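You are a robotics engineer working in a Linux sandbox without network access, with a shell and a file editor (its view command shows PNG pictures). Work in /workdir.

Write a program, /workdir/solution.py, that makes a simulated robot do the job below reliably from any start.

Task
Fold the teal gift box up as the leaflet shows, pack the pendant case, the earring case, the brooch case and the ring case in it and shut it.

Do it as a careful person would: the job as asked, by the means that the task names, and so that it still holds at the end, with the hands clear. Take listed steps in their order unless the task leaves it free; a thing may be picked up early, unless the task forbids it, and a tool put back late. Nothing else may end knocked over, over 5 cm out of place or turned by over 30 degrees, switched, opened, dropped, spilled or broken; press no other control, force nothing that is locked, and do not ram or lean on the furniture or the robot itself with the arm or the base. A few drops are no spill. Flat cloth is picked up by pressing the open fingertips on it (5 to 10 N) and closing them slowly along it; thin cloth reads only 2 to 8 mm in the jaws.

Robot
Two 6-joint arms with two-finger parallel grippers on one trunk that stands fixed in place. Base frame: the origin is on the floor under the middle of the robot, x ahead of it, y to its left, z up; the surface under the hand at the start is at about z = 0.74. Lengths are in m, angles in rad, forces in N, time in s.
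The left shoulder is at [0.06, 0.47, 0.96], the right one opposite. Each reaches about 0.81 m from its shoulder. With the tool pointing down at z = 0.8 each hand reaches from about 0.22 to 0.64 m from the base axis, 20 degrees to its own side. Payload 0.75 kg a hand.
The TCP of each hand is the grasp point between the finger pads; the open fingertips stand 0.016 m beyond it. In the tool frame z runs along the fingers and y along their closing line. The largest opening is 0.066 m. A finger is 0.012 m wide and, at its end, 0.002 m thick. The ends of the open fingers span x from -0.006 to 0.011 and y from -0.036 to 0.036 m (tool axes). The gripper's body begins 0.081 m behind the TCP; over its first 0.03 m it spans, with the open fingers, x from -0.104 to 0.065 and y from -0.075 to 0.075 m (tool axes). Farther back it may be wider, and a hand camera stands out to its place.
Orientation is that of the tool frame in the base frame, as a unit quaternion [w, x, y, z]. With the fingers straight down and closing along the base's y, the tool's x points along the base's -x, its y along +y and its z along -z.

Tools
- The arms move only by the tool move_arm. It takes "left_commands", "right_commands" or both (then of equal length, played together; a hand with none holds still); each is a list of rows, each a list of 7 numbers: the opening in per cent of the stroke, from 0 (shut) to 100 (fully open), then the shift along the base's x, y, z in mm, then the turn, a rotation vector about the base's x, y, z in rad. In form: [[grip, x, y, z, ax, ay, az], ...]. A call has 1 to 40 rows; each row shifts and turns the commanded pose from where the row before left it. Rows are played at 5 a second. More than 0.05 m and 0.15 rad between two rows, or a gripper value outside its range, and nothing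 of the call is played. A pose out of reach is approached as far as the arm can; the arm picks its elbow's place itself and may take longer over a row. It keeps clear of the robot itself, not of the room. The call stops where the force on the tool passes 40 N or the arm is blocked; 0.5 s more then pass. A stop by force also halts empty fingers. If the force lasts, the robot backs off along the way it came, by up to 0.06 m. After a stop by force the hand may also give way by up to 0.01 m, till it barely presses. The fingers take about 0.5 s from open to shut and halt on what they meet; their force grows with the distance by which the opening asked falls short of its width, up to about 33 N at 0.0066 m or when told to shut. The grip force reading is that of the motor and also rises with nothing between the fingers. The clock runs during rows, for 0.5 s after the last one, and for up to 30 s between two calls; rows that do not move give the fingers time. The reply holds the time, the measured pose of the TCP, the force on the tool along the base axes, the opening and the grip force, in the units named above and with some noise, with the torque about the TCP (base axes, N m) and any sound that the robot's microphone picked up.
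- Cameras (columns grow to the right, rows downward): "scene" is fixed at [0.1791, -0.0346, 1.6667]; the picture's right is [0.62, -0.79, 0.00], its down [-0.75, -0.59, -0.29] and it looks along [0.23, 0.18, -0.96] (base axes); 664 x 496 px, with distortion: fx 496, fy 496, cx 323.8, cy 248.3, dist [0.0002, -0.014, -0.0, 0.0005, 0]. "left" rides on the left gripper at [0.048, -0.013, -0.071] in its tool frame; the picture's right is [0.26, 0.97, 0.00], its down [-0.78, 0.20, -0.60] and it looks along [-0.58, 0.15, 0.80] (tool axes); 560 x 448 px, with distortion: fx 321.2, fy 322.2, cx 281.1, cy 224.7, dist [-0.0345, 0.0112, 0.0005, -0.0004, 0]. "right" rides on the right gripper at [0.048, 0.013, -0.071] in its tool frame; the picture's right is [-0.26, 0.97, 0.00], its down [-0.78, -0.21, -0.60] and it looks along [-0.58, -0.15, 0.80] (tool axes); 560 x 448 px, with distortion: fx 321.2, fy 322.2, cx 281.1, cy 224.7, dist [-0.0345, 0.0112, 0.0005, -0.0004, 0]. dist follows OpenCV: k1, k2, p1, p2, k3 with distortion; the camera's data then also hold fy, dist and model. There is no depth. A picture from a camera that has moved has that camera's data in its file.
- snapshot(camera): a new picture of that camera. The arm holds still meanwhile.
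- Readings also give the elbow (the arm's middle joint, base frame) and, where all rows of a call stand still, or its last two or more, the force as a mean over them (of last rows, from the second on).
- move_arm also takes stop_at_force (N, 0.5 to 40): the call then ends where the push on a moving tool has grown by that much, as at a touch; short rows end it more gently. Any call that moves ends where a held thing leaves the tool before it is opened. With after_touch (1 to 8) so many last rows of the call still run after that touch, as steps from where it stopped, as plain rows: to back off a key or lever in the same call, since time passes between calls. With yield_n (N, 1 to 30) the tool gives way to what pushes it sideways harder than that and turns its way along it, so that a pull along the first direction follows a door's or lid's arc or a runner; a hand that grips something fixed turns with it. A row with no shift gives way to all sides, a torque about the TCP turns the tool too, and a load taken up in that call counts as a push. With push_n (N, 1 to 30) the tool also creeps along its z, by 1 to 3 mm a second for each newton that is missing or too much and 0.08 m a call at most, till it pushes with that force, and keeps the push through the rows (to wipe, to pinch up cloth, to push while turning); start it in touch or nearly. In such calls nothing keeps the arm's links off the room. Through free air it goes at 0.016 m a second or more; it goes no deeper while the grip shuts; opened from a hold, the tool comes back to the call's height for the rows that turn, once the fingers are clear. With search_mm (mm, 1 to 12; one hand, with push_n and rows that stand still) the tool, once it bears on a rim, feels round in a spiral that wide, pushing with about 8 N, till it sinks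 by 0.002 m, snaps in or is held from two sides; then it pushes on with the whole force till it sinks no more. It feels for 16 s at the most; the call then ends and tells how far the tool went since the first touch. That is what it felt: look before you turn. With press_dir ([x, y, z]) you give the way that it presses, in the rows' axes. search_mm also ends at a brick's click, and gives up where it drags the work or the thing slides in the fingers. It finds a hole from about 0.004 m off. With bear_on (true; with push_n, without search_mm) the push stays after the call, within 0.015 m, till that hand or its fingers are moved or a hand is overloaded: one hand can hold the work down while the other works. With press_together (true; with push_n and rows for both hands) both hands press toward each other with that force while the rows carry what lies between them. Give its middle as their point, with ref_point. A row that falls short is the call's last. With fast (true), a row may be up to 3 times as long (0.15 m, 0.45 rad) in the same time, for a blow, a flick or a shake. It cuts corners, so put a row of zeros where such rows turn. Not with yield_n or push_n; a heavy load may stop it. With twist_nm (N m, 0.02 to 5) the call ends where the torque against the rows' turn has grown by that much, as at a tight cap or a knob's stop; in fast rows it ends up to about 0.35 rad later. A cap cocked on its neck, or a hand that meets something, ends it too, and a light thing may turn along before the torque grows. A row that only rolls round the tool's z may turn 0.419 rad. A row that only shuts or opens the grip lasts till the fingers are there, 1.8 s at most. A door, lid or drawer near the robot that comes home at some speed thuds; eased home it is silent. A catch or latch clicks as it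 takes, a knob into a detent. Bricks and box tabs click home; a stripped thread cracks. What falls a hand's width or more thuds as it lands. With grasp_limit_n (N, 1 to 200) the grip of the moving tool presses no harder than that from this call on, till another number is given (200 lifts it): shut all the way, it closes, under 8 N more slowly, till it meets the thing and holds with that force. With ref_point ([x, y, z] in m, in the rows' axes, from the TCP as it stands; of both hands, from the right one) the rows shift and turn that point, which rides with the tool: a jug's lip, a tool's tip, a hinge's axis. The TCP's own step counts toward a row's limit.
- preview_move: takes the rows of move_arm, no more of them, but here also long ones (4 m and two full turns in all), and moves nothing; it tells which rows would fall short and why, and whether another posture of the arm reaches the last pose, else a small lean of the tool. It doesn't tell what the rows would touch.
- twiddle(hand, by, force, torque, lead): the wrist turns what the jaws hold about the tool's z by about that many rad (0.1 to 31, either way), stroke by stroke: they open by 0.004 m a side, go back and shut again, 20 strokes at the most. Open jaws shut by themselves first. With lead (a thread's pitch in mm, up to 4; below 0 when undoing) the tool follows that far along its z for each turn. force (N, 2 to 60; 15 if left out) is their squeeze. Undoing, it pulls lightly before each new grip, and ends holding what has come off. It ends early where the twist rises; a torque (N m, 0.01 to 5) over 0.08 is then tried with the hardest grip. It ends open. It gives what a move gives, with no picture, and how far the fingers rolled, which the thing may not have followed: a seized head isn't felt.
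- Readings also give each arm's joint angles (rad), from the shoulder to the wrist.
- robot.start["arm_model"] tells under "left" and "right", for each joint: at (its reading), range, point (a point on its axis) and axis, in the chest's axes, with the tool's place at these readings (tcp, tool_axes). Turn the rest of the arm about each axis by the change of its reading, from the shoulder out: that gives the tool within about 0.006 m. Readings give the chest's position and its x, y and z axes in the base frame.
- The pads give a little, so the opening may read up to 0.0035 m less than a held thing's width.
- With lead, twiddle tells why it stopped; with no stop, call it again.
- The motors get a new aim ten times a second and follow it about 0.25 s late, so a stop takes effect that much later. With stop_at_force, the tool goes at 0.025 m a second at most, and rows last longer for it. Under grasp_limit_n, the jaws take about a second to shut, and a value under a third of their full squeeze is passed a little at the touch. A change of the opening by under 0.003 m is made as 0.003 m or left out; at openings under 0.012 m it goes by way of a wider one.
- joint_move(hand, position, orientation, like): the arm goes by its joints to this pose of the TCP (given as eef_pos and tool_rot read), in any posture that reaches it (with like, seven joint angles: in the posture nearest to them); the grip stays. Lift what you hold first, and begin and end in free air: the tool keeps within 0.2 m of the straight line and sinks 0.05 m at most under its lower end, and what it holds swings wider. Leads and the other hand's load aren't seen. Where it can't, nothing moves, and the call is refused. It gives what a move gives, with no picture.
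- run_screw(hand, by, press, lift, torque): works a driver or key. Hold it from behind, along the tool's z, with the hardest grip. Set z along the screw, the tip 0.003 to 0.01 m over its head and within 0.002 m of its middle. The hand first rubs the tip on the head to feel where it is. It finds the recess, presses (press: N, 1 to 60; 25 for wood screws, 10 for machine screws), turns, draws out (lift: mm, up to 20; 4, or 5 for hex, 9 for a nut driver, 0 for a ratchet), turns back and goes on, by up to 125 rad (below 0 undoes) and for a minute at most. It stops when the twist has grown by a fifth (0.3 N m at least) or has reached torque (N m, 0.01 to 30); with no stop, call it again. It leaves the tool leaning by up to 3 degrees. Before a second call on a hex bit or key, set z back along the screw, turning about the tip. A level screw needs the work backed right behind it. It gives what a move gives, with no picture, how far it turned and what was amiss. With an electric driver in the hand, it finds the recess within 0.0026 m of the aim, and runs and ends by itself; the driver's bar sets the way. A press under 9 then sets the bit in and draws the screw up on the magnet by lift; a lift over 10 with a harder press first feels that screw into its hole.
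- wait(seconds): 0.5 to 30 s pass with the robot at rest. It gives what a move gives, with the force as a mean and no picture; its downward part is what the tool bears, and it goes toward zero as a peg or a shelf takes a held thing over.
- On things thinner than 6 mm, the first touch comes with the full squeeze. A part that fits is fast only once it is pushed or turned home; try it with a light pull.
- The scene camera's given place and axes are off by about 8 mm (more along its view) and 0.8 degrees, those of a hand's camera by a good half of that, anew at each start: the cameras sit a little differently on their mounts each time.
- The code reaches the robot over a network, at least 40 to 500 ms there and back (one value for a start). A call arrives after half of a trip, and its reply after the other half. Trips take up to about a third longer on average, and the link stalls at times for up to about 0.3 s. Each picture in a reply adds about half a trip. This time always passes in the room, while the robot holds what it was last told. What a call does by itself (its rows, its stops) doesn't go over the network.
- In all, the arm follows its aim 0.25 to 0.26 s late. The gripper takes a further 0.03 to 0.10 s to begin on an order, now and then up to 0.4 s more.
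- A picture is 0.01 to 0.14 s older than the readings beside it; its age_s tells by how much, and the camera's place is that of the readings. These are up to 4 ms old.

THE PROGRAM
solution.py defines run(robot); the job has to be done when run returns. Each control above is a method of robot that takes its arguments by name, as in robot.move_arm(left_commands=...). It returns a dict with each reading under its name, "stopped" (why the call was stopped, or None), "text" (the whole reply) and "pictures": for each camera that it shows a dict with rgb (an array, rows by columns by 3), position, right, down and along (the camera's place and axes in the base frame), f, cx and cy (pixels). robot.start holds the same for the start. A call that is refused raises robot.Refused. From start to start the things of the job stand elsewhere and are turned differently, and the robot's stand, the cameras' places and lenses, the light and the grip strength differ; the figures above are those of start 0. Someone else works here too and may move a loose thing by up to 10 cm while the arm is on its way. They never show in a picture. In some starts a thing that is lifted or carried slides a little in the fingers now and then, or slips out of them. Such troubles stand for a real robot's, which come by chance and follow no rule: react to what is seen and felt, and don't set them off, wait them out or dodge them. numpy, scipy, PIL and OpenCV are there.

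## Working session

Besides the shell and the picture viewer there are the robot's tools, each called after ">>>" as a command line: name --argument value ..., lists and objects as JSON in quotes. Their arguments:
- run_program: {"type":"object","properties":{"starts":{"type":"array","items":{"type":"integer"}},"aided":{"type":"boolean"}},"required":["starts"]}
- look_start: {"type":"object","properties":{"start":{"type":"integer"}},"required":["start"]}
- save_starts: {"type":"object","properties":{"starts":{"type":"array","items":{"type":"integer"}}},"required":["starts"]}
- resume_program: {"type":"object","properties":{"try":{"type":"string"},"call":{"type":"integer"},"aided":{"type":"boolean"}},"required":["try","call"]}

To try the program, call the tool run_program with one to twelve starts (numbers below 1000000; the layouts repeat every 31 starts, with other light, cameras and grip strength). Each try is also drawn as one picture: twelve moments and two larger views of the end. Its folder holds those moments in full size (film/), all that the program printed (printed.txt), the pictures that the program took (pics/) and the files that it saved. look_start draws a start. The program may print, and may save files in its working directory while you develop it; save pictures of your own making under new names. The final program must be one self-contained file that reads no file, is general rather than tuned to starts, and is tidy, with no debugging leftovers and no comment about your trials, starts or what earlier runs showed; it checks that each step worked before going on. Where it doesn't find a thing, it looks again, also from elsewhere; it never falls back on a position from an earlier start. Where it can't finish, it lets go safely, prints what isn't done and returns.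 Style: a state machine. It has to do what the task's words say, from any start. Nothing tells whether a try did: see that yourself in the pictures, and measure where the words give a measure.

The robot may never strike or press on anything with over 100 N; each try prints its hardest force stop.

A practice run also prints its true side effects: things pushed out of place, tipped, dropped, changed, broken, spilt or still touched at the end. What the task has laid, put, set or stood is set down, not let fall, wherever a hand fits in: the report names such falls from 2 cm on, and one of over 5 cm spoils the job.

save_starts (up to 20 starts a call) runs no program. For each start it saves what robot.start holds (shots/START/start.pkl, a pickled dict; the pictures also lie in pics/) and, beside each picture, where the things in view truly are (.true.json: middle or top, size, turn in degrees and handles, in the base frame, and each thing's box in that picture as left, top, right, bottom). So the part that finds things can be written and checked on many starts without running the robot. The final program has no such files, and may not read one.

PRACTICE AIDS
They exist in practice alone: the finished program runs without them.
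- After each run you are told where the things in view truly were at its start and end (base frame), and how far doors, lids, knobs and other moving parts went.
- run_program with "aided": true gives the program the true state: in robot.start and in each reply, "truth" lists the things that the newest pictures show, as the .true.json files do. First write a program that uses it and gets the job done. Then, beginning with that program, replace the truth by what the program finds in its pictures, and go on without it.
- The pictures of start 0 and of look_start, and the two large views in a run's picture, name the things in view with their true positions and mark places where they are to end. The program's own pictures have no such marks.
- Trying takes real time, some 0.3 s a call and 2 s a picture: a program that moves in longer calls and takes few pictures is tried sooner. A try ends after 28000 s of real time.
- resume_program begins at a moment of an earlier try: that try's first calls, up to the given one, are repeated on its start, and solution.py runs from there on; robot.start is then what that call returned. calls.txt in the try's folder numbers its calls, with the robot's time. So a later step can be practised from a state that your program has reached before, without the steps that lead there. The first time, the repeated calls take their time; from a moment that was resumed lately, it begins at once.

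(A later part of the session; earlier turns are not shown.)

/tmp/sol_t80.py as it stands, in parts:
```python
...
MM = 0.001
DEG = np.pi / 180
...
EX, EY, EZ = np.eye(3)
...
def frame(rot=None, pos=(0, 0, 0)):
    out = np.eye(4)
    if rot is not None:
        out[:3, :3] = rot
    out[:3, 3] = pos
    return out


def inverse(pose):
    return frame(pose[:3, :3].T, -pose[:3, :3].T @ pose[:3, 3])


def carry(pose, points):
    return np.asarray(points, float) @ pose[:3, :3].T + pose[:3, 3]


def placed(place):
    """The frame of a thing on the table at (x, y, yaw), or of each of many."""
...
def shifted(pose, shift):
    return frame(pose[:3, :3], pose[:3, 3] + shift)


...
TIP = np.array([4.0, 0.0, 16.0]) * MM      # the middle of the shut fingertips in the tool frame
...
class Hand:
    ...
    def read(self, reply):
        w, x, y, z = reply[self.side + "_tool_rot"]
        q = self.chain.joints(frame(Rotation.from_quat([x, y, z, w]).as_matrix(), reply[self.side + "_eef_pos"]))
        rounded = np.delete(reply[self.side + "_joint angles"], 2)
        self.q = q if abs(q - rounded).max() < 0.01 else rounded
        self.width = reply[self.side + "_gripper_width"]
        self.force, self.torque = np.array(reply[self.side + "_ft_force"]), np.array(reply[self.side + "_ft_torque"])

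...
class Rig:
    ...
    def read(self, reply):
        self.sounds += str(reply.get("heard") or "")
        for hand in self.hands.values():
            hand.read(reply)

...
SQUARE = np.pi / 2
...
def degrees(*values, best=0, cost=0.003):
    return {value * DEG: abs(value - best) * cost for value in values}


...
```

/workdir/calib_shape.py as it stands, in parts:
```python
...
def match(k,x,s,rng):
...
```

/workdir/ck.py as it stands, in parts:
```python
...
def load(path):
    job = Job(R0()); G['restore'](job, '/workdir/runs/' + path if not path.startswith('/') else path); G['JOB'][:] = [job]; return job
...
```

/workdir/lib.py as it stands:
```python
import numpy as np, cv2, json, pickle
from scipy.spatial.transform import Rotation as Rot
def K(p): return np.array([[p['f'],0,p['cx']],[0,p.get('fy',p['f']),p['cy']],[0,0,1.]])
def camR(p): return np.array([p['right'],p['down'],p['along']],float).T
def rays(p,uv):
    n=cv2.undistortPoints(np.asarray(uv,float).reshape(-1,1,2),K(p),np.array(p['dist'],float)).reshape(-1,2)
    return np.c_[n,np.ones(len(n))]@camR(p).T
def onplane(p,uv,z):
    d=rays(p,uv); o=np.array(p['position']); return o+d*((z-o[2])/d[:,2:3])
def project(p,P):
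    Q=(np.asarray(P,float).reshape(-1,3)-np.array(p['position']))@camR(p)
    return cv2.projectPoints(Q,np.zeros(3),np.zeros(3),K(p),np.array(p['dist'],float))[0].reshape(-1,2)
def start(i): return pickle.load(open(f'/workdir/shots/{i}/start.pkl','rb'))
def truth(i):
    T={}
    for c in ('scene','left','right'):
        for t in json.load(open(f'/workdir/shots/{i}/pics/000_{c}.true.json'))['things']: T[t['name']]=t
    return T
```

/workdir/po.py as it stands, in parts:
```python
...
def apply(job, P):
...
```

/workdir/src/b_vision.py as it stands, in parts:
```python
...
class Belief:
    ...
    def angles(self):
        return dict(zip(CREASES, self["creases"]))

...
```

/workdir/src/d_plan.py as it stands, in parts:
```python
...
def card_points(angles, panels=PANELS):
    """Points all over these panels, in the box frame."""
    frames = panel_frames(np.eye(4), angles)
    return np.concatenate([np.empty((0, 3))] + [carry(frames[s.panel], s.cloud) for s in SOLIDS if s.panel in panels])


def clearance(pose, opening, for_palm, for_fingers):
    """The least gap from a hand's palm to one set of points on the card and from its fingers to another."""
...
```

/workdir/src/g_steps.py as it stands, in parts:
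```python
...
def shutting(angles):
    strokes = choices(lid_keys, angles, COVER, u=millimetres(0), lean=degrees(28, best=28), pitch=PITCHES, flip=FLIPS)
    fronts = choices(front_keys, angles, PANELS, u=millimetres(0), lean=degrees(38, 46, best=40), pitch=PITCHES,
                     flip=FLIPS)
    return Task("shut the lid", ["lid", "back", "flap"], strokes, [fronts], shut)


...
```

View /workdir/v1.png

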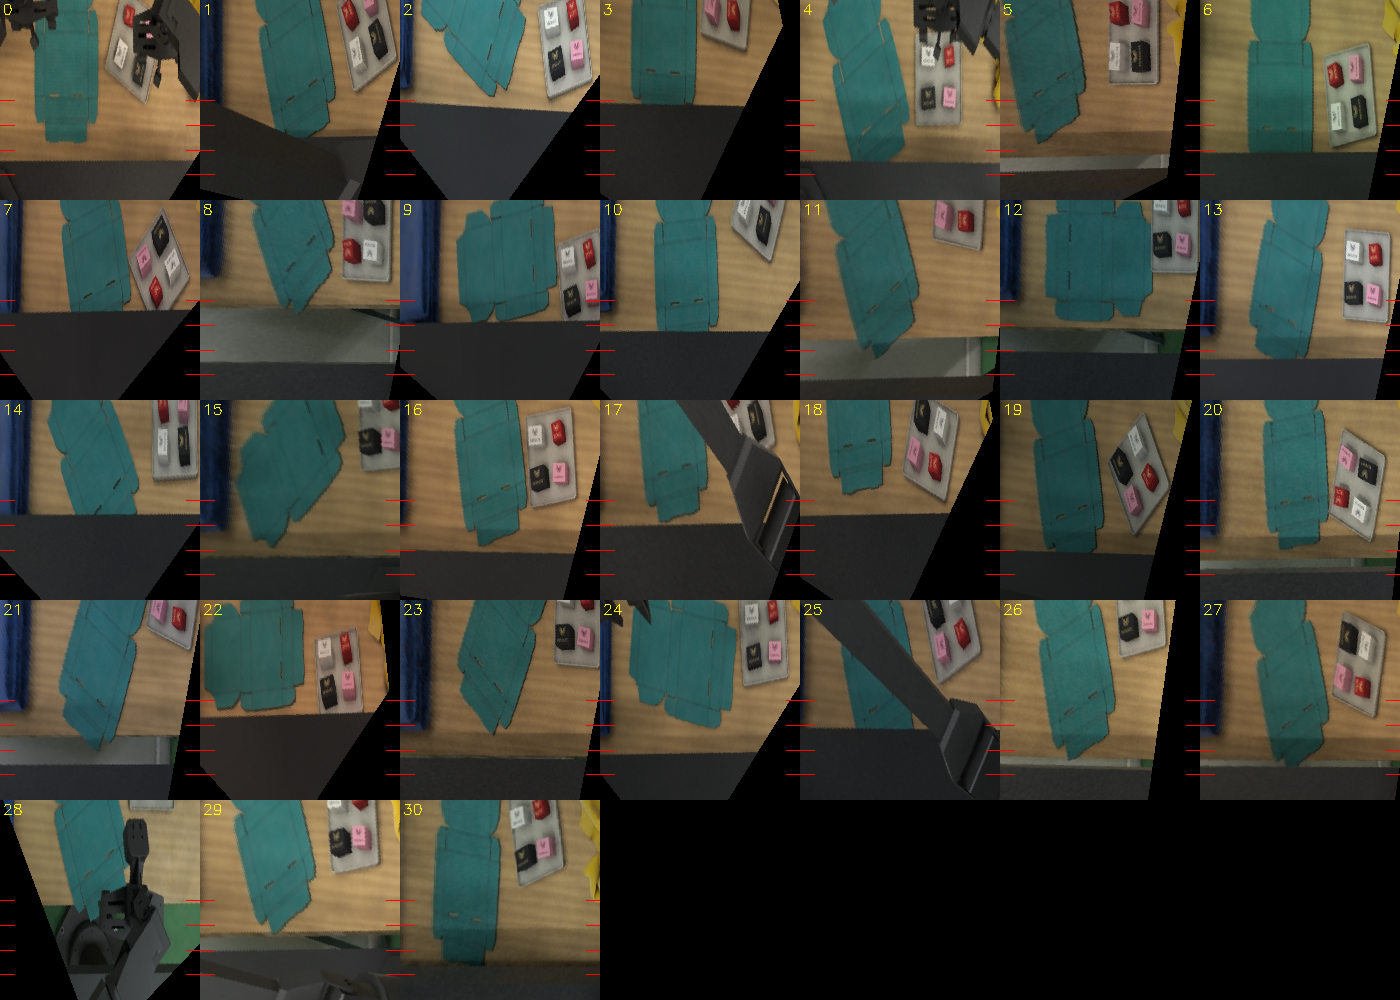

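```bash
cd /workdir; cat > t83.py <<'E'
import sys,pickle,numpy as np
from scipy.spatial.transform import Rotation as Ro
run,a,b=sys.argv[1],int(sys.argv[2]),int(sys.argv[3])
C=pickle.load(open('runs/'+run+'/calls.pkl','rb')); T={}
for n,name,kw,rep in C:
    t=rep.get('truth'); t=t['things'] if isinstance(t,dict) else t or []
    T.update({x['name']:x for x in t})
    if a<=n<=b and 'left_eef_pos' in rep:
        bx=T['teal gift box']; R=Ro.from_euler('z',bx['yaw'],degrees=True); o=np.r_[bx['centre'][:2],0.74]
        s=''
        for h in ('left','right'):
            s+=' %s %s F %s'%(h[0],(R.inv().apply(np.array(rep[h+'_eef_pos'])-o)*1000).round().astype(int),R.inv().apply(rep[h+'_ft_force']).round().astype(int))
        print(n,s,{k[14:]:round(v['now']) for k,v in T.items() if k[14:] in ('back','lid','flap','left dust','right dust','tuck') and 'now' in v},bx['centre'],bx['yaw'],rep.get('stopped'))
E
python3 t83.py 087_start59 778 800; grep -n "PLAN.*shut" runs/087_start*/log.txt | cut -c1-170; python3 - <<'E'
import json,glob
for s in range(31):
    for f in glob.glob('/workdir/shots/%d/pics/*.true.json'%s):
        t=json.load(open(f)); t=t['things'] if isinstance(t,dict) else t
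        c=[x for x in t if x['name']=='polishing cloth']
        if c: print(s,c[0]['centre'][0],end='; '); break
E
```

```text
778  l [ -4 282  67] F [2 1 2] r [-10 -60  48] F [ 2 -5 18] {'lid': 0} [0.338, 0.024, 0.741] -51.0 None
779  l [ 4 72 94] F [-6 12 20] r [-10 -60  48] F [ 4 -7 20] {'lid': 32} [0.338, 0.024, 0.741] -51.0 None
780  l [ 4 61 82] F [3 0 4] r [-11 -93  86] F [ 0  5 -3] {'lid': 48} [0.333, 0.021, 0.741] -49.0 None
781  l [ 4 51 67] F [2 0 4] r [-10 -94  86] F [-1  5 -3] {'lid': 65} [0.333, 0.021, 0.741] -49.0 None
783  l [ 2 57 66] F [0 5 8] r [  1 -86  81] F [  3 -13   2] {'lid': 73} [0.333, 0.021, 0.742] -50.0 None
784  l [ 2 56 66] F [ 0  5 11] r [  1 -85  73] F [  4 -14   2] {'lid': 73} [0.334, 0.022, 0.742] -50.0 None
785  l [ 3 57 66] F [ 1  7 10] r [  0 -83  68] F [  4 -14   1] {'lid': 73} [0.334, 0.022, 0.741] -49.0 None
786  l [ 3 56 69] F [-4  4  4] r [ -1 -79  70] F [ 1 -9  2] {'lid': 70} [0.335, 0.022, 0.741] -49.0 None
787  l [ 4 55 70] F [-4  5  5] r [  0 -75  67] F [  0 -11   1] {'lid': 70} [0.335, 0.022, 0.741] -49.0 None
788  l [ 3 56 70] F [-4  7  6] r [  0 -71  64] F [  0 -11   2] {'lid': 69} [0.335, 0.021, 0.741] -49.0 None
789  l [ 5 55 70] F [-4  6  8] r [ -1 -68  63] F [  1 -10   1] {'lid': 68} [0.335, 0.021, 0.741] -48.0 None
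790  l [ 6 48 71] F [6 4 1] r [ -1 -64  53] F [-1 -2  1] {'lid': 66} [0.333, 0.02, 0.741] -46.0 None
791  l [ 6 46 74] F [-2  6 15] r [ -1 -66  50] F [ 1 -1  0] {'lid': 66} [0.333, 0.02, 0.741] -46.0 None
792  l [ 6 46 74] F [-6  6 20] r [ -1 -66  50] F [-1 -2  1] {'lid': 66} [0.333, 0.02, 0.741] -46.0 None
793  l [ 5 47 74] F [-9  6 25] r [ -2 -65  50] F [ 1 -3  2] {'lid': 66} [0.333, 0.019, 0.741] -46.0 None
794  l [ 5 50 72] F [-3 -1 11] r [ -1 -77  54] F [ 3  2 -4] {'lid': 76} [0.331, 0.017, 0.741] -46.0 None
795  l [ 5 48 65] F [ 3 -1  4] r [  -4 -116   87] F [ 0  4 -3] {'lid': 81} [0.332, 0.02, 0.741] -46.0 None
796  l [ 4 43 60] F [-6  3 26] r [  -4 -117   87] F [ 0  4 -4] {'lid': 88} [0.332, 0.02, 0.741] -46.0 None
797  l [ 3 49 66] F [-1 -1 -2] r [  -5 -118   87] F [ 0  3 -3] {'lid': 87} [0.333, 0.019, 0.741] -46.0 None
798  l [  3  77 112] F [ 7 -2 -1] r [-10 -95  87] F [ 1  4 -3] {'lid': 59} [0.314, 0.006, 0.741] -41.0 None
799  l [  2  78 113] F [ 6 -2 -2] r [ 286 -319  167] F [-1  0 -3] {'lid': 59} [0.314, 0.006, 0.741] -41.0 None
800  l [-57  66  98] F [ 5 -3 -2] r [ 265 -341  168] F [-1  1 -4] {'lid': 61} [0.277, 0.006, 0.737] -32.0 None
runs/087_start48/log.txt:472:738 PLAN 0s shut the lid left 0.14 [0.0, 0.489, 0.524, 1.0] [([-1, -62, 54], [0.0, 0.803, 0.262, 1.0])]  
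runs/087_start50/log.txt:456:725 PLAN 1s shut the lid left 0.19 [0.0, 0.489, 0.262, 1.0] [([-3, -64, 54], [0.0, 0.803, 0.0, 1.0])] 7 [310.8 168.    6.3]
runs/087_start50/log.txt:458:727 PLAN 1s shut the lid left 0.19 [0.0, 0.489, 0.262, 1.0] [([-3, -64, 54], [0.0, 0.803, 0.0, 1.0])] 7 [310.8 168.    6.3]
runs/087_start50/log.txt:465:737 PLAN 0s shut the lid left 0.32 [0.0, 0.489, 0.262, 1.0] [([-3, -64, 54], [0.0, 0.803, 0.0, 1.0])]  
runs/087_start52/log.txt:402:629 PLAN 1s shut the lid left 0.21 [0.0, 0.489, -0.262, 1.0] [([-2, -59, 54], [0.0, 0.803, 0.524, 1.0])] 3 [327.5 -20.5 -38.9]
runs/087_start52/log.txt:404:631 PLAN 1s shut the lid left 0.21 [0.0, 0.489, -0.262, 1.0] [([-2, -59, 54], [0.0, 0.803, 0.524, 1.0])] 3 [327.6 -20.4 -38.9]
runs/087_start52/log.txt:412:643 PLAN 0s shut the lid left 0.27 [0.0, 0.489, -0.262, 1.0] [([-2, -59, 54], [0.0, 0.803, 0.524, 1.0])]  
runs/087_start55/log.txt:465:741 PLAN 1s shut the lid left 0.19 [0.0, 0.489, 0.262, 1.0] [([-3, -64, 54], [0.0, 0.803, 0.0, 1.0])] 8 [361.9 112.7   4.6]
runs/087_start55/log.txt:467:743 PLAN 1s shut the lid left 0.19 [0.0, 0.489, 0.262, 1.0] [([-3, -64, 54], [0.0, 0.803, 0.0, 1.0])] 8 [316.9  22.8   4.6]
runs/087_start55/log.txt:474:753 PLAN 0s shut the lid left 0.34 [0.0, 0.489, 0.262, 1.0] [([-3, -64, 54], [0.0, 0.803, 0.0, 1.0])]  
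runs/087_start57/log.txt:476:726 PLAN 0s shut the lid left 0.15 [0.0, 0.489, -0.262, 1.0] [([-2, -59, 54], [0.0, 0.803, 0.524, 1.0])]  
runs/087_start59/log.txt:488:767 PLAN 0s shut the lid left 0.09 [0.0, 0.489, -0.262, 1.0] [([-2, -58, 54], [0.0, 0.663, 0.524, 1.0])]  
runs/087_start62/log.txt:470:710 PLAN 1s shut the lid left 0.19 [0.0, 0.489, 0.262, 1.0] [([-3, -64, 54], [0.0, 0.803, 0.0, 1.0])] 8 [309.9 161.3   6. ]
runs/087_start62/log.txt:472:712 PLAN 1s shut the lid left 0.19 [0.0, 0.489, 0.262, 1.0] [([-3, -64, 54], [0.0, 0.803, 0.0, 1.0])] 8 [309.9 161.3   6. ]
runs/087_start62/log.txt:479:721 PLAN 0s shut the lid left 0.33 [0.0, 0.489, 0.262, 1.0] [([-3, -64, 54], [0.0, 0.803, 0.0, 1.0])]  
runs/087_start66/log.txt:474:731 PLAN 1s shut the lid left 0.21 [0.0, 0.489, 0.262, 1.0] [([-3, -64, 54], [0.0, 0.803, 0.0, 1.0])] 7 [309.8 157.4   5.6]
runs/087_start66/log.txt:476:733 PLAN 1s shut the lid left 0.21 [0.0, 0.489, 0.262, 1.0] [([-3, -64, 54], [0.0, 0.803, 0.0, 1.0])] 7 [309.8 157.4   5.6]
runs/087_start66/log.txt:483:742 PLAN 0s shut the lid left 0.33 [0.0, 0.489, 0.262, 1.0] [([-3, -64, 54], [0.0, 0.803, 0.0, 1.0])]  
runs/087_start67/log.txt:483:743 PLAN 1s shut the lid left 0.24 [0.0, 0.489, 0.262, 1.0] [([-3, -64, 54], [0.0, 0.803, 0.0, 1.0])] 5 [356.8 130.    2.6]
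runs/087_start67/log.txt:485:745 PLAN 1s shut the lid left 0.24 [0.0, 0.489, 0.262, 1.0] [([-3, -64, 54], [0.0, 0.803, 0.0, 1.0])] 5 [356.8 130.1   2.6]
runs/087_start67/log.txt:492:754 PLAN 0s shut the lid left 0.33 [0.0, 0.489, 0.262, 1.0] [([-3, -64, 54], [0.0, 0.803, 0.0, 1.0])]  
runs/087_start71/log.txt:428:660 PLAN 0s shut the lid left 0.14 [0.0, 0.489, -0.262, 1.0] [([-2, -58, 54], [0.0, 0.663, 0.524, 1.0])]  
runs/087_start77/log.txt:406:641 PLAN 0s shut the lid left 0.12 [0.0, 0.489, 0.262, 1.0] [([6, -62, 56], [0.0, 0.803, -0.524, 1.0])]  
9 0.458; 13 0.458; 14 0.458; 16 0.458; 21 0.508; 24 0.458; 
```

```bash
cd /workdir; sed -n '/^def lid_keys/,$p' src/e_strokes.py; python3 t78.py 087 2>&1 | cut -c1-200 | head -n 40
```

```text
def lid_keys(u, lean, pitch, flip, angles, end=66 * DEG):
    """The inner finger gets behind the lid and carries it over, till the outer one stands behind the back wall.

    One last key presses the lid home.
    """
    base, keys = fold_frame("back", angles), []
    width = (60 * MM * np.sin(end) + 0.5 * MM) / np.cos(lean)
    stages = np.r_[np.linspace((angles["back"], angles["lid"], 0.035), (SQUARE, 5 * DEG, 0.04), 6),
                   np.linspace((SQUARE, 15 * DEG, 0.052), (SQUARE, 35 * DEG, 0.065), 3),
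                   np.linspace((SQUARE, 50 * DEG, 0.065), (SQUARE, end, 0.065), 3)]
    for back, lid, overlap in stages:
        lid = max(lid, min(angles["lid"], 50 * DEG))
        state = {**angles, "back": back, "lid": lid}
        pose = behind(*last_hinge(COVER[:2], state), LENGTH["lid"], overlap, u, width, INNER, lean, pitch, flip)
        push = radial(back + lid + SQUARE) * 0.25 / (LENGTH["lid"] - overlap)
        keys.append(Key(base @ pose, width, base[:3, :3] @ push, state))
    return coming_to(keys, 0.022 * EY) + [lowered(keys[-1], 95 * DEG, NO_PUSH)]


def lowered(key, lid, force):
    """The key that has carried the lid over, tipped about its outer fingertip till the lid is at this angle."""
    tips = carry(key.pose, [TIP + s * key.opening / 2 * EY for s in (1, -1)])
    pivot = tips[tips[:, 1].argmax()]
    return Key(swing(pivot, (lid - key.angles["lid"]) * EX) @ key.pose, key.opening, force, {**key.angles, "lid": lid})


def tuck_keys(stages, u, lean, pitch, flip, angles):
    """The shut fingers, from the front, carry the flap through these angles of back wall, lid and flap."""
    base, keys = fold_frame("back", angles), []
    for stage in stages:
        state = {**angles, **dict(zip(COVER, stage))}
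        hinge, angle = last_hinge(COVER, state)
        pose = behind(hinge, angle, LENGTH["flap"], 0.013, u, 0.0, OUTER, -lean, pitch, flip)
        force = np.interp(state["flap"], (angles["flap"], 105 * DEG), (1, 7))
        keys.append(Key(base @ pose, 0.0, base[:3, :3] @ radial(angle + SQUARE) * force, state))
    return keys


def rim_key(u, lean, pitch, flip, angles):
    """The shut fingers lie across the top of the front wall, leaning away from the box."""
    pose = fold_frame("back", angles) @ fork(np.zeros(3), 0.0, OUTER, -lean, pitch, flip)
    return Key(laid_over(pose, RIM * MM + u * EX), 0.0, angles=angles)


def front_keys(u, lean, pitch, flip, angles):
    """All that the hand at the front does while the lid is shut: it holds the rim, then folds the flap."""
    stages = np.array([(90, 67, 50), (90, 71, 108)]) * DEG
    return [rim_key(u, lean, pitch, flip, angles)] + tuck_keys(stages, u, lean, pitch, flip, angles)


def grasp_key(name, axis, pitch, flip):
    """The open fingers round a case, in its frame, closing along one of its axes."""
    across = flip * np.eye(3)[axis]
    along = turn(pitch * across) @ -EZ
    tip = (CASE_FOOT + 10 * MM) * EZ + along * (3.5 * MM - 5 * MM * abs(np.sin(pitch))) / np.cos(pitch)
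    return Key(tool_pose(tip, along, across), 2 * CASES[name][axis] + 6 * MM)


def setting_keys(slot, grasp, angles):
    """The fingers bring a case down onto its place in the box."""
    return [Key(shifted(slot @ grasp.pose, height * EZ), grasp.opening, angles=angles) for height in (0.05, 0.025, 0.0)]
080/11 716 true 69(bk 91) fl 66 hand 68.3 ok 20/20 overlap 18 72/112 78/117 79/123 91/88
080/16 825 true 69(bk 91) fl 60 hand 68.9 ok 33/33 overlap 15 77/112 80/118 81/114 91/88
080/19 729 true 65(bk 91) fl 63 hand 65.9 ok 31/44 overlap 8 64/111 69/116 78/117 85/90
080/20 776 true 61(bk 91) fl 49 hand 63.9 ok 37/43 overlap 9 65/109 74/112 85/106 88/89
080/25 688 true 65(bk 91) fl 58 hand 65.4 ok 28/28 overlap 8 68/111 71/116 78/117 90/89
080/27 687 true 65(bk 91) fl 62 hand 65.9 ok 33/33 overlap 3 69/113 70/107 79/111 88/89
080/29 860 true 66(bk 91) fl 68 hand 67.0 ok 60/60 overlap 11 65/116 68/108 76/111 84/90
081/10 617 true 67(bk 91) fl 69 hand 67.2 ok 53/73 overlap 13 67/120 71/115 76/113 90/88
081/11 664 true 67(bk 91) fl 70 hand 66.3 ok 20/20 overlap 15 67/116 70/122 75/128 90/88
081/16 708 true 66(bk 91) fl 63 hand 66.7 FAIL 18/18 overlap 11 71/113 73/121 76/126 89/89
081/18 705 true 69(bk 91) fl 57 hand 69.3 ok 26/26 overlap 12 80/83 81/113 82/120 89/89
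081/20 652 true 67(bk 91) fl 68 hand 67.1 FAIL 18/27 overlap 12 71/124 70/123 76/126 90/88
081/22 702 true 63(bk 91) fl 64 hand 63.9 ok 52/52 overlap 12 61/122 75/117 77/114 91/88
081/23 674 true 63(bk 91) fl 78 hand 63.4 ok 31/33 overlap 11 60/124 70/123 74/122 85/90
081/29 721 true 63(bk 91) fl 61 hand 63.7 ok 39/44 overlap 12 60/121 70/123 75/120 84/90
081/30 712 true 66(bk 91) fl 58 hand 65.9 ok 23/23 overlap 9 74/105 76/113 80/120 88/89
081/32 671 true 67(bk 91) fl 67 hand 67.4 ok 59/61 overlap 11 64/122 69/121 77/120 84/90
081/38 662 true 66(bk 91) fl 86 hand 65.9 ok 42/42 overlap 8 66/125 68/122 76/127 89/89
081/38 709 true 64(bk 91) fl 86 hand 63.0 ok 30/49 overlap 2 62/122 68/122 77/120 82/90
081/38 746 true 68(bk 84) fl 86 hand 67.2 ok 46/46 overlap 9 73/112 75/119 79/122 87/90
081/38 783 true 64(bk 83) fl 86 hand 66.4 ok 21/21 overlap 7 70/105 75/105 83/111 90/88
083/38 713 true 67(bk 91) fl 69 hand 66.2 ok 63/64 overlap 12 66/128 68/126 74/120 83/93
083/38 748 true 62(bk 88) fl 84 hand 62.9 ok 56/58 overlap 11 64/121 76/115 82/111 95/84
084/62 863 true 65(bk 91) fl 59 hand 65.4 ok 23/24 overlap 11 66/113 72/116 78/119 88/89
084/65 764 true 62(bk 91) fl 59 hand 61.4 ok 21/21 overlap 11 65/108 68/114 78/119 84/90
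084/67 691 true 67(bk 91) fl 58 hand 66.0 ok 20/20 overlap 13 71/112 74/117 78/120 89/89
084/70 690 true 67(bk 91) fl 62 hand 68.0 ok 20/20 overlap 14 72/113 72/113 74/122 91/88
084/74 679 true 65(bk 91) fl 52 hand 65.6 ok 54/59 overlap 12 66/107 72/116 81/116 92/87
084/75 653 true 59(bk 91) fl 44 hand 65.2 ok 51/52 overlap 9 66/93 83/92 89/90 93/86
084/76 631 true 67(bk 91) fl 67 hand 67.7 ok 45/45 overlap 9 65/118 71/119 75/120 88/90
084/77 691 true 63(bk 91) fl 68 hand 63.2 ok 39/39 overlap -1 61/105 65/103 68/103 77/75
084/77 727 true 63(bk 83) fl 41 hand 63.0 ok 24/38 overlap -1 65/94 72/97 67/102 78/59
084/77 784 true 62(bk 90) fl 46 hand 60.9 ok 22/22 overlap 1 80/82 86/49 87/44 88/42
084/77 828 true 62(bk 83) fl 43 hand 61.1 FAIL 8/8 overlap -1 80/113 83/108 83/107 84/90
087/48 751 true 68(bk 91) fl 60 hand 66.6 ok 47/61 overlap 14 69/107 74/111 80/113 89/89
087/50 751 true 67(bk 91) fl 62 hand 65.9 ok 30/30 overlap 7 68/101 72/110 79/112 88/89
087/52 657 true 68(bk 91) fl 59 hand 68.7 ok 42/57 overlap 14 73/110 77/115 78/118 88/89
087/55 766 true 66(bk 91) fl 59 hand 66.5 FAIL 19/20 overlap 12 70/114 71/114 72/116 86/90
087/57 741 true 69(bk 91) fl 56 hand 69.3 ok 65/75 overlap 16 80/82 86/96 88/93 91/88
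087/59 781 true 66(bk 91) fl 13 hand 68.6 ok 38/38 overlap 7 66/102 66/102 66/102 76/72
```

```bash
cd /workdir; sed -n '/def route/,/def back_off/p' src/c_motion.py; sed -n '/def back_off/,$p' src/c_motion.py; sed -n '/def scan/,/def search/p' src/b_vision.py; sed -n '/def guess/,/def camera/p' src/b_vision.py | head -n 70; sed -n '/^def choices/,/^$/p' src/*.py
```

```text
    def route(self, side, pose, opening=None, margin=0.025):
        """Rows that rise, cross over, keeping away from the other hand, and come down to a pose."""
        hand, other = self.hands[side], self.hands[OTHER[side]]
        opening, hand.trims = hand.opening if opening is None else opening, np.zeros((2, 6))
        start, end = self.crossing(side, self.aim(side), pose, margin)
        middle, balls = between(start, end, 0.5), self.balls(other.side, other.goal, other.opening)
        away = unit((hand_balls(middle, 0).mean(axis=0) - balls[:-5].mean(axis=0))[:3] * (1, 1, 0)) + 0.4 * EZ
        ways = [[]] + [[self.within_reach(side, shifted(p, out * away)) for p in (start, end)] for out in (0.05, 0.1)]
        found = []
        for stops, leg in [*product(ways, [self.glide]), *product(ways + [[parking(side)]], [self.swivel])]:
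            legs = [leg(side, a, b) for a, b in zip([start] + stops, stops + [end])]
            if None not in legs:
                path = sum(legs, [])
                found.append((min(balls_apart(self.balls(side, q, opening), balls) for q in path), path))
                if found[-1][0] > 0.005:
                    break
        if not found:
            raise NoWay(f"the {side} hand finds no way to {pose[:3, 3].round(3)}")
        return (self.track(side, [start]) + [(q, opening) for q in max(found, key=lambda way: way[0])[1]]
                + self.track(side, [pose], start=Key(end, opening)))

    def travel(self, side, pose, opening=None, **way):
        stopped = self.play({side: self.route(side, pose, opening, **way)})
        if stopped:
            raise Trouble(f"the {side} arm was stopped on its way: {stopped}")

    def settle(self, side, tolerance=0.7 * MM, tries=3):
        """In free air: correct what friction has left between the tool and its aim."""
        hand = self.hands[side]
        for _ in range(tries):
            if gap(self.pose(side), self.aim(side))[0] < tolerance or np.linalg.norm(hand.force) > 12:
                break
            hand.learn()
            self.play({side: [(hand.goal, hand.opening)]})

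    def bear(self, side, force):
        """Of a hand that pushes down: change its push until the force reads as much."""
        hand = self.hands[side]
        for _ in range(2):
            lack = np.clip(force - hand.force[2], -8, 8)
            if not -5 < lack < 3:
                self.move(side, Key(self.aim(side), hand.opening, hand.push - lack * EZ))

    def grip(self, side, opening, **options):
        """Move the fingers alone. Returns the width they come to."""
        hand = self.hands[side]
        self.play({side: [(hand.goal, opening, hand.push)]}, **options)
        return hand.width

    def wait(self, seconds):
        self.read(self.robot.wait(seconds=seconds))

    def picture(self, camera, reply=None):
        reply = reply or self.robot.snapshot(camera=camera)
        return Picture(camera, reply["pictures"][camera], {side: hand.q for side, hand in self.hands.items()},
                       {side: hand.width for side, hand in self.hands.items()})
    def back_off(self, side, distance, opening=None):
        """Take any push off the fingers and draw them back along their own line."""
        pose, opening = self.aim(side), self.hands[side].opening if opening is None else opening
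        self.move(side, Key(pose, opening), self.within_reach(side, shifted(pose, -distance * pose[:3, 2])))

    def rise(self, side):
        """Raise an arm at the shoulder and draw its elbow in, which it can do from any posture."""
        hand = self.hands[side]
        easy = np.clip(hand.goal, Chain.EASY + 0.05, Chain.HIGH - 0.05) - (0, 0.18, 0, 0, 0, 0)
        easy[1] -= (easy[2] - hand.goal[2]) / 2
        self.play({side: [(q, hand.opening) for q in np.linspace(hand.goal, easy, 9)[1:]]})

    def crossing(self, side, start, end, margin):
        """Two poses over these, so high that the hand passes over all that lies between them."""
        way = np.linspace(start[:3, 3], end[:3, 3], 20)
        card = carry(self.belief.box(), card_points(self.belief.angles()))
        top = max(card[cdist(card[:, :2], way[:, :2]).min(axis=1) < 0.1, 2].max(initial=0),
                  TABLE_Z + max(0.042, self.room.at(self.room.heights, way).max()))
        droop = max(pose[2, 3] - hand_corners(pose, STROKE)[:, 2].min() for pose in (start, end))
        return [self.within_reach(side, shifted(pose, max(0, top + droop + margin - pose[2, 3]) * EZ))
                for pose in (start, end)]

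    def balls(self, side, q, opening):
        """A hand and its forearm as balls."""
        elbow, wrist = self.hands[side].chain.links(q)[2][2:4]
        return np.r_[hand_balls(self.belief.tool(side, q), opening), np.c_[np.linspace(wrist, elbow, 6)[1:], [0.04] * 5]]

    def route(self, side, pose, opening=None, margin=0.025):
        """Rows that rise, cross over, keeping away from the other hand, and come down to a pose."""
        hand, other = self.hands[side], self.hands[OTHER[side]]
        opening, hand.trims = hand.opening if opening is None else opening, np.zeros((2, 6))
        start, end = self.crossing(side, self.aim(side), pose, margin)
        middle, balls = between(start, end, 0.5), self.balls(other.side, other.goal, other.opening)
        away = unit((hand_balls(middle, 0).mean(axis=0) - balls[:-5].mean(axis=0))[:3] * (1, 1, 0)) + 0.4 * EZ
        ways = [[]] + [[self.within_reach(side, shifted(p, out * away)) for p in (start, end)] for out in (0.05, 0.1)]
        found = []
        for stops, leg in [*product(ways, [self.glide]), *product(ways + [[parking(side)]], [self.swivel])]:
            legs = [leg(side, a, b) for a, b in zip([start] + stops, stops + [end])]
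            if None not in legs:
                path = sum(legs, [])
                found.append((min(balls_apart(self.balls(side, q, opening), balls) for q in path), path))
                if found[-1][0] > 0.005:
                    break
        if not found:
            raise NoWay(f"the {side} hand finds no way to {pose[:3, 3].round(3)}")
        return (self.track(side, [start]) + [(q, opening) for q in max(found, key=lambda way: way[0])[1]]
                + self.track(side, [pose], start=Key(end, opening)))

    def travel(self, side, pose, opening=None, **way):
        stopped = self.play({side: self.route(side, pose, opening, **way)})
        if stopped:
            raise Trouble(f"the {side} arm was stopped on its way: {stopped}")

    def settle(self, side, tolerance=0.7 * MM, tries=3):
        """In free air: correct what friction has left between the tool and its aim."""
        hand = self.hands[side]
        for _ in range(tries):
            if gap(self.pose(side), self.aim(side))[0] < tolerance or np.linalg.norm(hand.force) > 12:
                break
            hand.learn()
            self.play({side: [(hand.goal, hand.opening)]})

    def bear(self, side, force):
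        """Of a hand that pushes down: change its push until the force reads as much."""
        hand = self.hands[side]
        for _ in range(2):
            lack = np.clip(force - hand.force[2], -8, 8)
            if not -5 < lack < 3:
                self.move(side, Key(self.aim(side), hand.opening, hand.push - lack * EZ))

    def grip(self, side, opening, **options):
        """Move the fingers alone. Returns the width they come to."""
        hand = self.hands[side]
        self.play({side: [(hand.goal, opening, hand.push)]}, **options)
        return hand.width

    def wait(self, seconds):
        self.read(self.robot.wait(seconds=seconds))

    def picture(self, camera, reply=None):
        reply = reply or self.robot.snapshot(camera=camera)
        return Picture(camera, reply["pictures"][camera], {side: hand.q for side, hand in self.hands.items()},
                       {side: hand.width for side, hand in self.hands.items()})
    def scan(self, picture, creases):
        """The angles of some creases that best explain a picture.

        Each comes with its leads over any angle far from it and over the believed one, as shares of the panel's size
        in the picture.
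        """
        pose, box, angles = self.camera(picture), self.box(), self.angles()
        moving = [s for s in SOLIDS if s.panel in borne_by(with_top(dict.fromkeys(creases, 0.0)))]
        ranges = [np.arange(0, self.FARTHEST.get(name, 135) + 1, 3) * DEG for name in creases]
        believed = tuple(np.clip(angles[name], 0, fine[-1]) for name, fine in zip(creases, ranges))
        grid = [believed, *product(*(fine[:34:(1, 2, 6)[len(creases) - 1]] for fine in ranges))]
        grid += [tuple(LATCHED[name] * DEG for name in creases)] if {"front", "inner"} == set(creases) else []

        def frames(state):
            return panel_frames(box, {**angles, **with_top(dict(zip(creases, state)))})

        swept = [carry(frames(state)[s.panel], s.vertices) for state in grid + [ranges[0][-1:]] for s in moving]
        pixels = np.clip(picture.pixels(pose, np.concatenate(swept))[0], -4000, 4000)
        region = cv2.fillConvexPoly(np.zeros(picture.teal.shape, np.uint8), cv2.convexHull(pixels.astype(np.int32)), 1)
        pixels = np.argwhere((cv2.dilate(region, np.ones((9, 9), np.uint8)) > 0) & ~self.hidden(picture, pose, 7))[:, ::-1]
        stride = max(1.0, len(pixels) / 8000)
        pixels = pixels[np.random.default_rng(0).permutation(len(pixels))[:8000]]
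        rays, evidence = picture.rays(pose, pixels), stride * picture.at(picture.evidence, pixels)
        behind, teal_behind = cast(self.frames(), pose[:3, 3], rays, [s for s in SOLIDS if s not in moving])

        def score(state):
            depth, teal = cast(frames(state), pose[:3, 3], rays, moving)
            return evidence @ np.where(depth < behind, teal, teal_behind)

        tried = {state: score(state) for state in grid}
        for i in list(range(len(creases))) * 2:
            best = max(tried, key=tried.get)
            tried.update({state: score(state) for angle in ranges[i]
                          for state in [(*best[:i], angle, *best[i + 1:])] if state not in tried})
        states, scores, readings = np.array(list(tried)), np.array(list(tried.values())), {}
        best = states[scores.argmax()]
        for name, angle, before, values in zip(creases, best, believed, states.T):
            solid = next(s for s in moving if s.panel == name)
            depth = picture.pixels(pose, carry(frames(best)[name], solid.vertices))[1].mean()
            size = ConvexHull(solid.corners).volume * picture.focal.prod() / depth ** 2
            rivals = abs(values - angle) > 13 * DEG, abs(values - before) < 7 * DEG
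            readings[name] = angle, *((scores.max() - scores[rival].max()) / size for rival in rivals)
        return readings

    def outline_score(self, looks, place, angles):
        """How well the blank's silhouette covers the teal of some pictures and nothing else."""
        frames = panel_frames(placed(place), angles)
        corners = np.concatenate([carry(frames[s.panel], s.vertices[len(s.corners):]) for s in SOLIDS])
        score = 0.0
        for picture, pose, evidence in looks:
            pixels = np.clip(picture.pixels(pose, corners)[0], -4000, 4000) * (16 / self.COARSE) - 7
            mask = np.zeros(evidence.shape, np.uint8)
            for polygon in np.split(pixels.astype(np.int32), OUTLINE_ENDS):
                cv2.fillConvexPoly(mask, polygon, 1, shift=4)
            score += cv2.mean(evidence, mask)[0] * cv2.countNonZero(mask)
        return score

    def search(self, pictures, reach, creases=()):
    def guess(self, name, value, spread):
        """Forget what was known of one part."""
        index = self.part[name]
        self.cov[index, :] = self.cov[:, index] = 0
        self.mean[index], self.cov[index, index] = value, np.square(spread)

    def loosen(self, name, spread):
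        self.cov[self.part[name], self.part[name]] += np.square(spread)

    def disturb(self, shift, bend=0.0):
        """Allow for the box having slid, and for its standing panels having been bent."""
        self.loosen("place", [shift, shift, shift / 0.2])
        self.loosen("creases", bend * np.clip(abs(self["creases"]) / (20 * DEG), 0.2, 1) * ~np.isin(CREASES, self.locked))

    def lock_front(self):
        for name, angle in LATCHED.items():
            self.guess(name, angle * DEG, 0.5 * DEG)
        self.locked = list(LATCHED)

    def box(self):
        (x, y, yaw), (z, pitch, roll) = self["place"], self["lift"]
        return frame(turn([pitch, roll, 0]) @ turn(yaw * EZ), (x, y, TABLE_Z + z))

    def angles(self):
        return dict(zip(CREASES, self["creases"]))

    def frames(self):
        return panel_frames(self.box(), self.angles())

    def tool(self, side, q):
        return self.chains[side].pose(q, self[side])

    def camera(self, picture):
def choices(make, angles, touched, **options):
    """Of the strokes for all combinations of these options, each given as {value: cost}, those that have room."""
    strokes = (Stroke(partial(make, *(value for value, _ in combination)), angles, sum(cost for _, cost in combination))
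               for combination in product(*(option.items() for option in options.values())))
    return [stroke for stroke in strokes if stroke.is_clear(touched)]
```

```bash
cd /workdir; cat > t84.py <<'E'
from ck import *
import glob
f=sorted(glob.glob('runs/087_start59/ck_*.pkl'),key=lambda f:int(f.split('_')[-1][:-4]))[-1]
job=load(f[5:]); ang=job.rig.belief.angles(); print(f,{k:round(v/DEG) for k,v in ang.items()})
t=shutting(ang)
for h in t.holds[0]:
    row=[]
    for lid,flap in ((25,60),(35,60),(42,60),(50,60),(50,45),(50,85)):
        c=card_points({**ang,'back':SQUARE,'lid':lid*DEG,'flap':flap*DEG},['lid','flap','left wing','right wing'])
        ps=[shifted(h.poses[0],np.array(w)*MM) for w in (0,(0,-8,8),(0,-24,21),(0,-40,35))]
        row.append('/'.join('%d'%(1000*clearance(p,0.0,c,c)) for p in ps))
    print(np.round(np.array(h.make.args)[1:]/[DEG,DEG,1]),row)
E
python3 t84.py
```

```text
runs/087_start59/ck_760.pkl {'front': 89, 'top': 84, 'inner': 96, 'back': 29, 'lid': -1, 'flap': 58, 'right side': 89, 'right front ear': 90, 'right back ear': 89, 'right wing': 100, 'left side': 89, 'left front ear': 90, 'left back ear': 88, 'left wing': 96}
[38.  0.  1.] ['18/18/18/18', '18/18/18/18', '18/18/18/18', '12/15/18/18', '14/17/18/18', '14/18/18/18']
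[38.  0. -1.] ['18/18/18/18', '18/18/18/18', '18/18/18/18', '12/15/18/18', '14/17/18/18', '14/18/18/18']
[ 38. -15.   1.] ['18/18/18/18', '9/18/18/18', '12/18/18/18', '9/13/18/18', '11/14/18/18', '11/16/18/18']
[ 38. -15.  -1.] ['18/18/18/18', '7/17/18/18', '10/18/18/18', '9/12/18/18', '9/14/18/18', '10/15/18/18']
[38. 15.  1.] ['18/18/18/18', '8/16/18/18', '11/18/18/18', '9/12/18/18', '10/14/18/18', '10/14/18/18']
[38. 15. -1.] ['18/18/18/18', '10/18/18/18', '13/18/18/18', '9/13/18/18', '12/14/18/18', '11/16/18/18']
[ 38. -30.   1.] ['18/18/18/18', '-3/6/18/18', '0/9/18/18', '5/9/18/18', '0/8/17/18', '6/11/18/18']
[ 38. -30.  -1.] ['18/18/18/18', '-4/1/18/18', '-3/4/18/18', '0/9/16/18', '-3/3/18/18', '6/9/18/18']
[38. 30.  1.] ['18/18/18/18', '-6/1/18/18', '-3/4/18/18', '0/9/16/18', '-3/3/18/18', '6/10/18/18']
[38. 30. -1.] ['18/18/18/18', '-1/5/18/18', '1/7/18/18', '5/9/18/18', '1/7/17/18', '6/11/18/18']
[46.  0.  1.] ['18/18/18/18', '18/18/18/18', '18/18/18/18', '18/18/18/18', '18/18/18/18', '18/18/18/18']
[46.  0. -1.] ['18/18/18/18', '18/18/18/18', '18/18/18/18', '18/18/18/18', '18/18/18/18', '18/18/18/18']
[ 46. -15.   1.] ['18/18/18/18', '18/18/18/18', '18/18/18/18', '16/18/18/18', '18/18/18/18', '17/18/18/18']
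[ 46. -15.  -1.] ['18/18/18/18', '17/18/18/18', '18/18/18/18', '17/18/18/18', '16/18/18/18', '15/18/18/18']
[46. 15.  1.] ['18/18/18/18', '16/18/18/18', '17/18/18/18', '16/18/18/18', '14/18/18/18', '16/18/18/18']
[46. 15. -1.] ['18/18/18/18', '18/18/18/18', '18/18/18/18', '16/18/18/18', '17/18/18/18', '17/18/18/18']
[ 46. -30.   1.] ['18/18/18/18', '6/14/18/18', '7/15/18/18', '10/14/18/18', '4/13/18/18', '11/17/18/18']
[ 46. -30.  -1.] ['18/18/18/18', '1/11/18/18', '2/12/18/18', '5/14/18/18', '0/9/18/18', '11/13/18/18']
[46. 30.  1.] ['18/18/18/18', '1/11/18/18', '2/12/18/18', '5/14/18/18', '0/9/18/18', '12/13/18/18']
[46. 30. -1.] ['18/18/18/18', '5/14/18/18', '6/15/18/18', '8/14/18/18', '4/12/18/18', '11/16/18/18']
```

```bash
cd /workdir; cat t78.py; cat > t85.py <<'E'
from ck import *
import glob,re
from scipy.spatial.transform import Rotation as Ro
for d in sorted(glob.glob('runs/08[47]_start*')):
    L=open(d+'/log.txt').read().split('\n')
    C={n:rep for n,name,kw,rep in pickle.load(open(d+'/calls.pkl','rb'))}
    T={}; TT={}
    for n in sorted(C):
        t=C[n].get('truth'); t=t['things'] if isinstance(t,dict) else t or []
        T={**T,**{x['name']:x for x in t}}; TT[n]=T
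    for i,l in enumerate(L):
        m=re.match(r'(\d+) +f \[66, 90, \d+\] (.) .* w ([\d.]+)',l)
        if not m: continue
        n0=int(m[1]); side={'l':'left','r':'right'}[m[2]]
        ns=[int(x.split()[0]) for x in L[i:i+22] if ' both ' in x]
        b=TT[n0]['teal gift box']; box=placed(np.r_[b['centre'][:2],b['yaw']*DEG])
        def ang(n):
            r=C[n]; q=r[side+'_tool_rot']; P=frame(Ro.from_quat(np.r_[q[1:],q[0]]).as_matrix(),r[side+'_eef_pos'])
            tips=carry(inverse(box)@P,[TIP+s*0.032*EY for s in (1,-1)]); f=tips[tips[:,1].argmin()]
            return np.degrees(np.arctan2(0.0666-f[1],f[2]-0.043))
        tl=lambda n:TT[n]['teal gift box lid']['now']
        print(d[5:],' '.join('%.0f/%.0f'%(ang(n)-ang(n0)+tl(n0),tl(n)) for n in ns[5:]))
E
python3 t85.py
```

```text
import re,glob,sys
import numpy as np
for d in sorted(glob.glob('runs/08[0-9]_*')):
    try: L=open(d+'/log.txt').read().split('\n')
    except: continue
    for i,l in enumerate(L):
        if ' f [66, 90' in l:
            m=re.search(r'miss \[(.*?)\] F \[(.*?)\].*bk (\S+) lid (\S+) flap (\S+)',l)
            if not m: continue
            miss=[float(x) for x in m[1].split()]
            nxt=[x for x in L[i+1:i+5] if ' f ' in x][:1]
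            p=[float(x) for x in re.search(r'[lr] \[(.*?)\] miss',nxt[0])[1].split()] if nxt else [0,0,0]
            look=re.search(r'look \w (\S+ \S+)',L[i+1])
            bk,lid,fl=[float(x.strip('?')) for x in m.groups()[2:]]
            t=np.radians(bk+lid); end=np.array([66.6+40.2*np.cos(np.radians(bk))+123.3*np.cos(t),41.7+123.3*np.sin(t)]); w=np.array([np.cos(t+np.radians(fl)),np.sin(t+np.radians(fl))])
            over=31.5-(np.array(p[1:])-end)@w
            est=66-np.degrees((miss[2]*np.cos(np.radians(24))+miss[1]*np.sin(np.radians(24)))/60)
            B=[re.search(r'lid (\d+)\?? flap (\d+)',x).groups() for x in L[i+1:i+22] if ' both ' in x]
            print(d[5:].replace('_start','/'),l.split()[0],'true %.0f(bk %.0f) fl %.0f'%(bk+lid-90,bk,fl),'hand %.1f'%est,look and look[1],'overlap %.0f'%over,' '.join('/'.join(b) for b in B[-4:]))
084_start62 65/66 72/72 79/78 84/88
084_start65 58/65 69/68 78/78 80/84
084_start67 66/71 71/74 79/78 84/89
084_start70 64/72 68/72 75/74 87/91
084_start74 64/66 71/72 81/81 88/92
084_start75 60/66 74/83 86/89 91/93
084_start76 66/65 70/71 73/75 80/88
084_start77 61/61 67/65 73/68 74/77
084_start77 63/65 75/72 81/67 85/78
084_start77 59/80 67/86 76/87 77/88
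084_start77 68/80 76/83 86/83 87/84
087_start48 66/69 73/74 80/80 85/89
087_start50 65/68 70/72 78/79 82/88
087_start52 67/73 73/77 80/78 87/88
087_start55 65/70 69/71 74/72 83/86
087_start57 67/80 72/86 82/88 85/91
087_start59 59/68 65/66 67/66 67/66 67/66 70/76
087_start62 63/67 69/69 77/77 79/84
087_start66 63/68 70/70 77/77 81/86
087_start67 67/73 71/78 79/79 83/88
087_start71 57/58 71/73 80/85 83/88
087_start77 70/72 74/76 79/78 85/90
```

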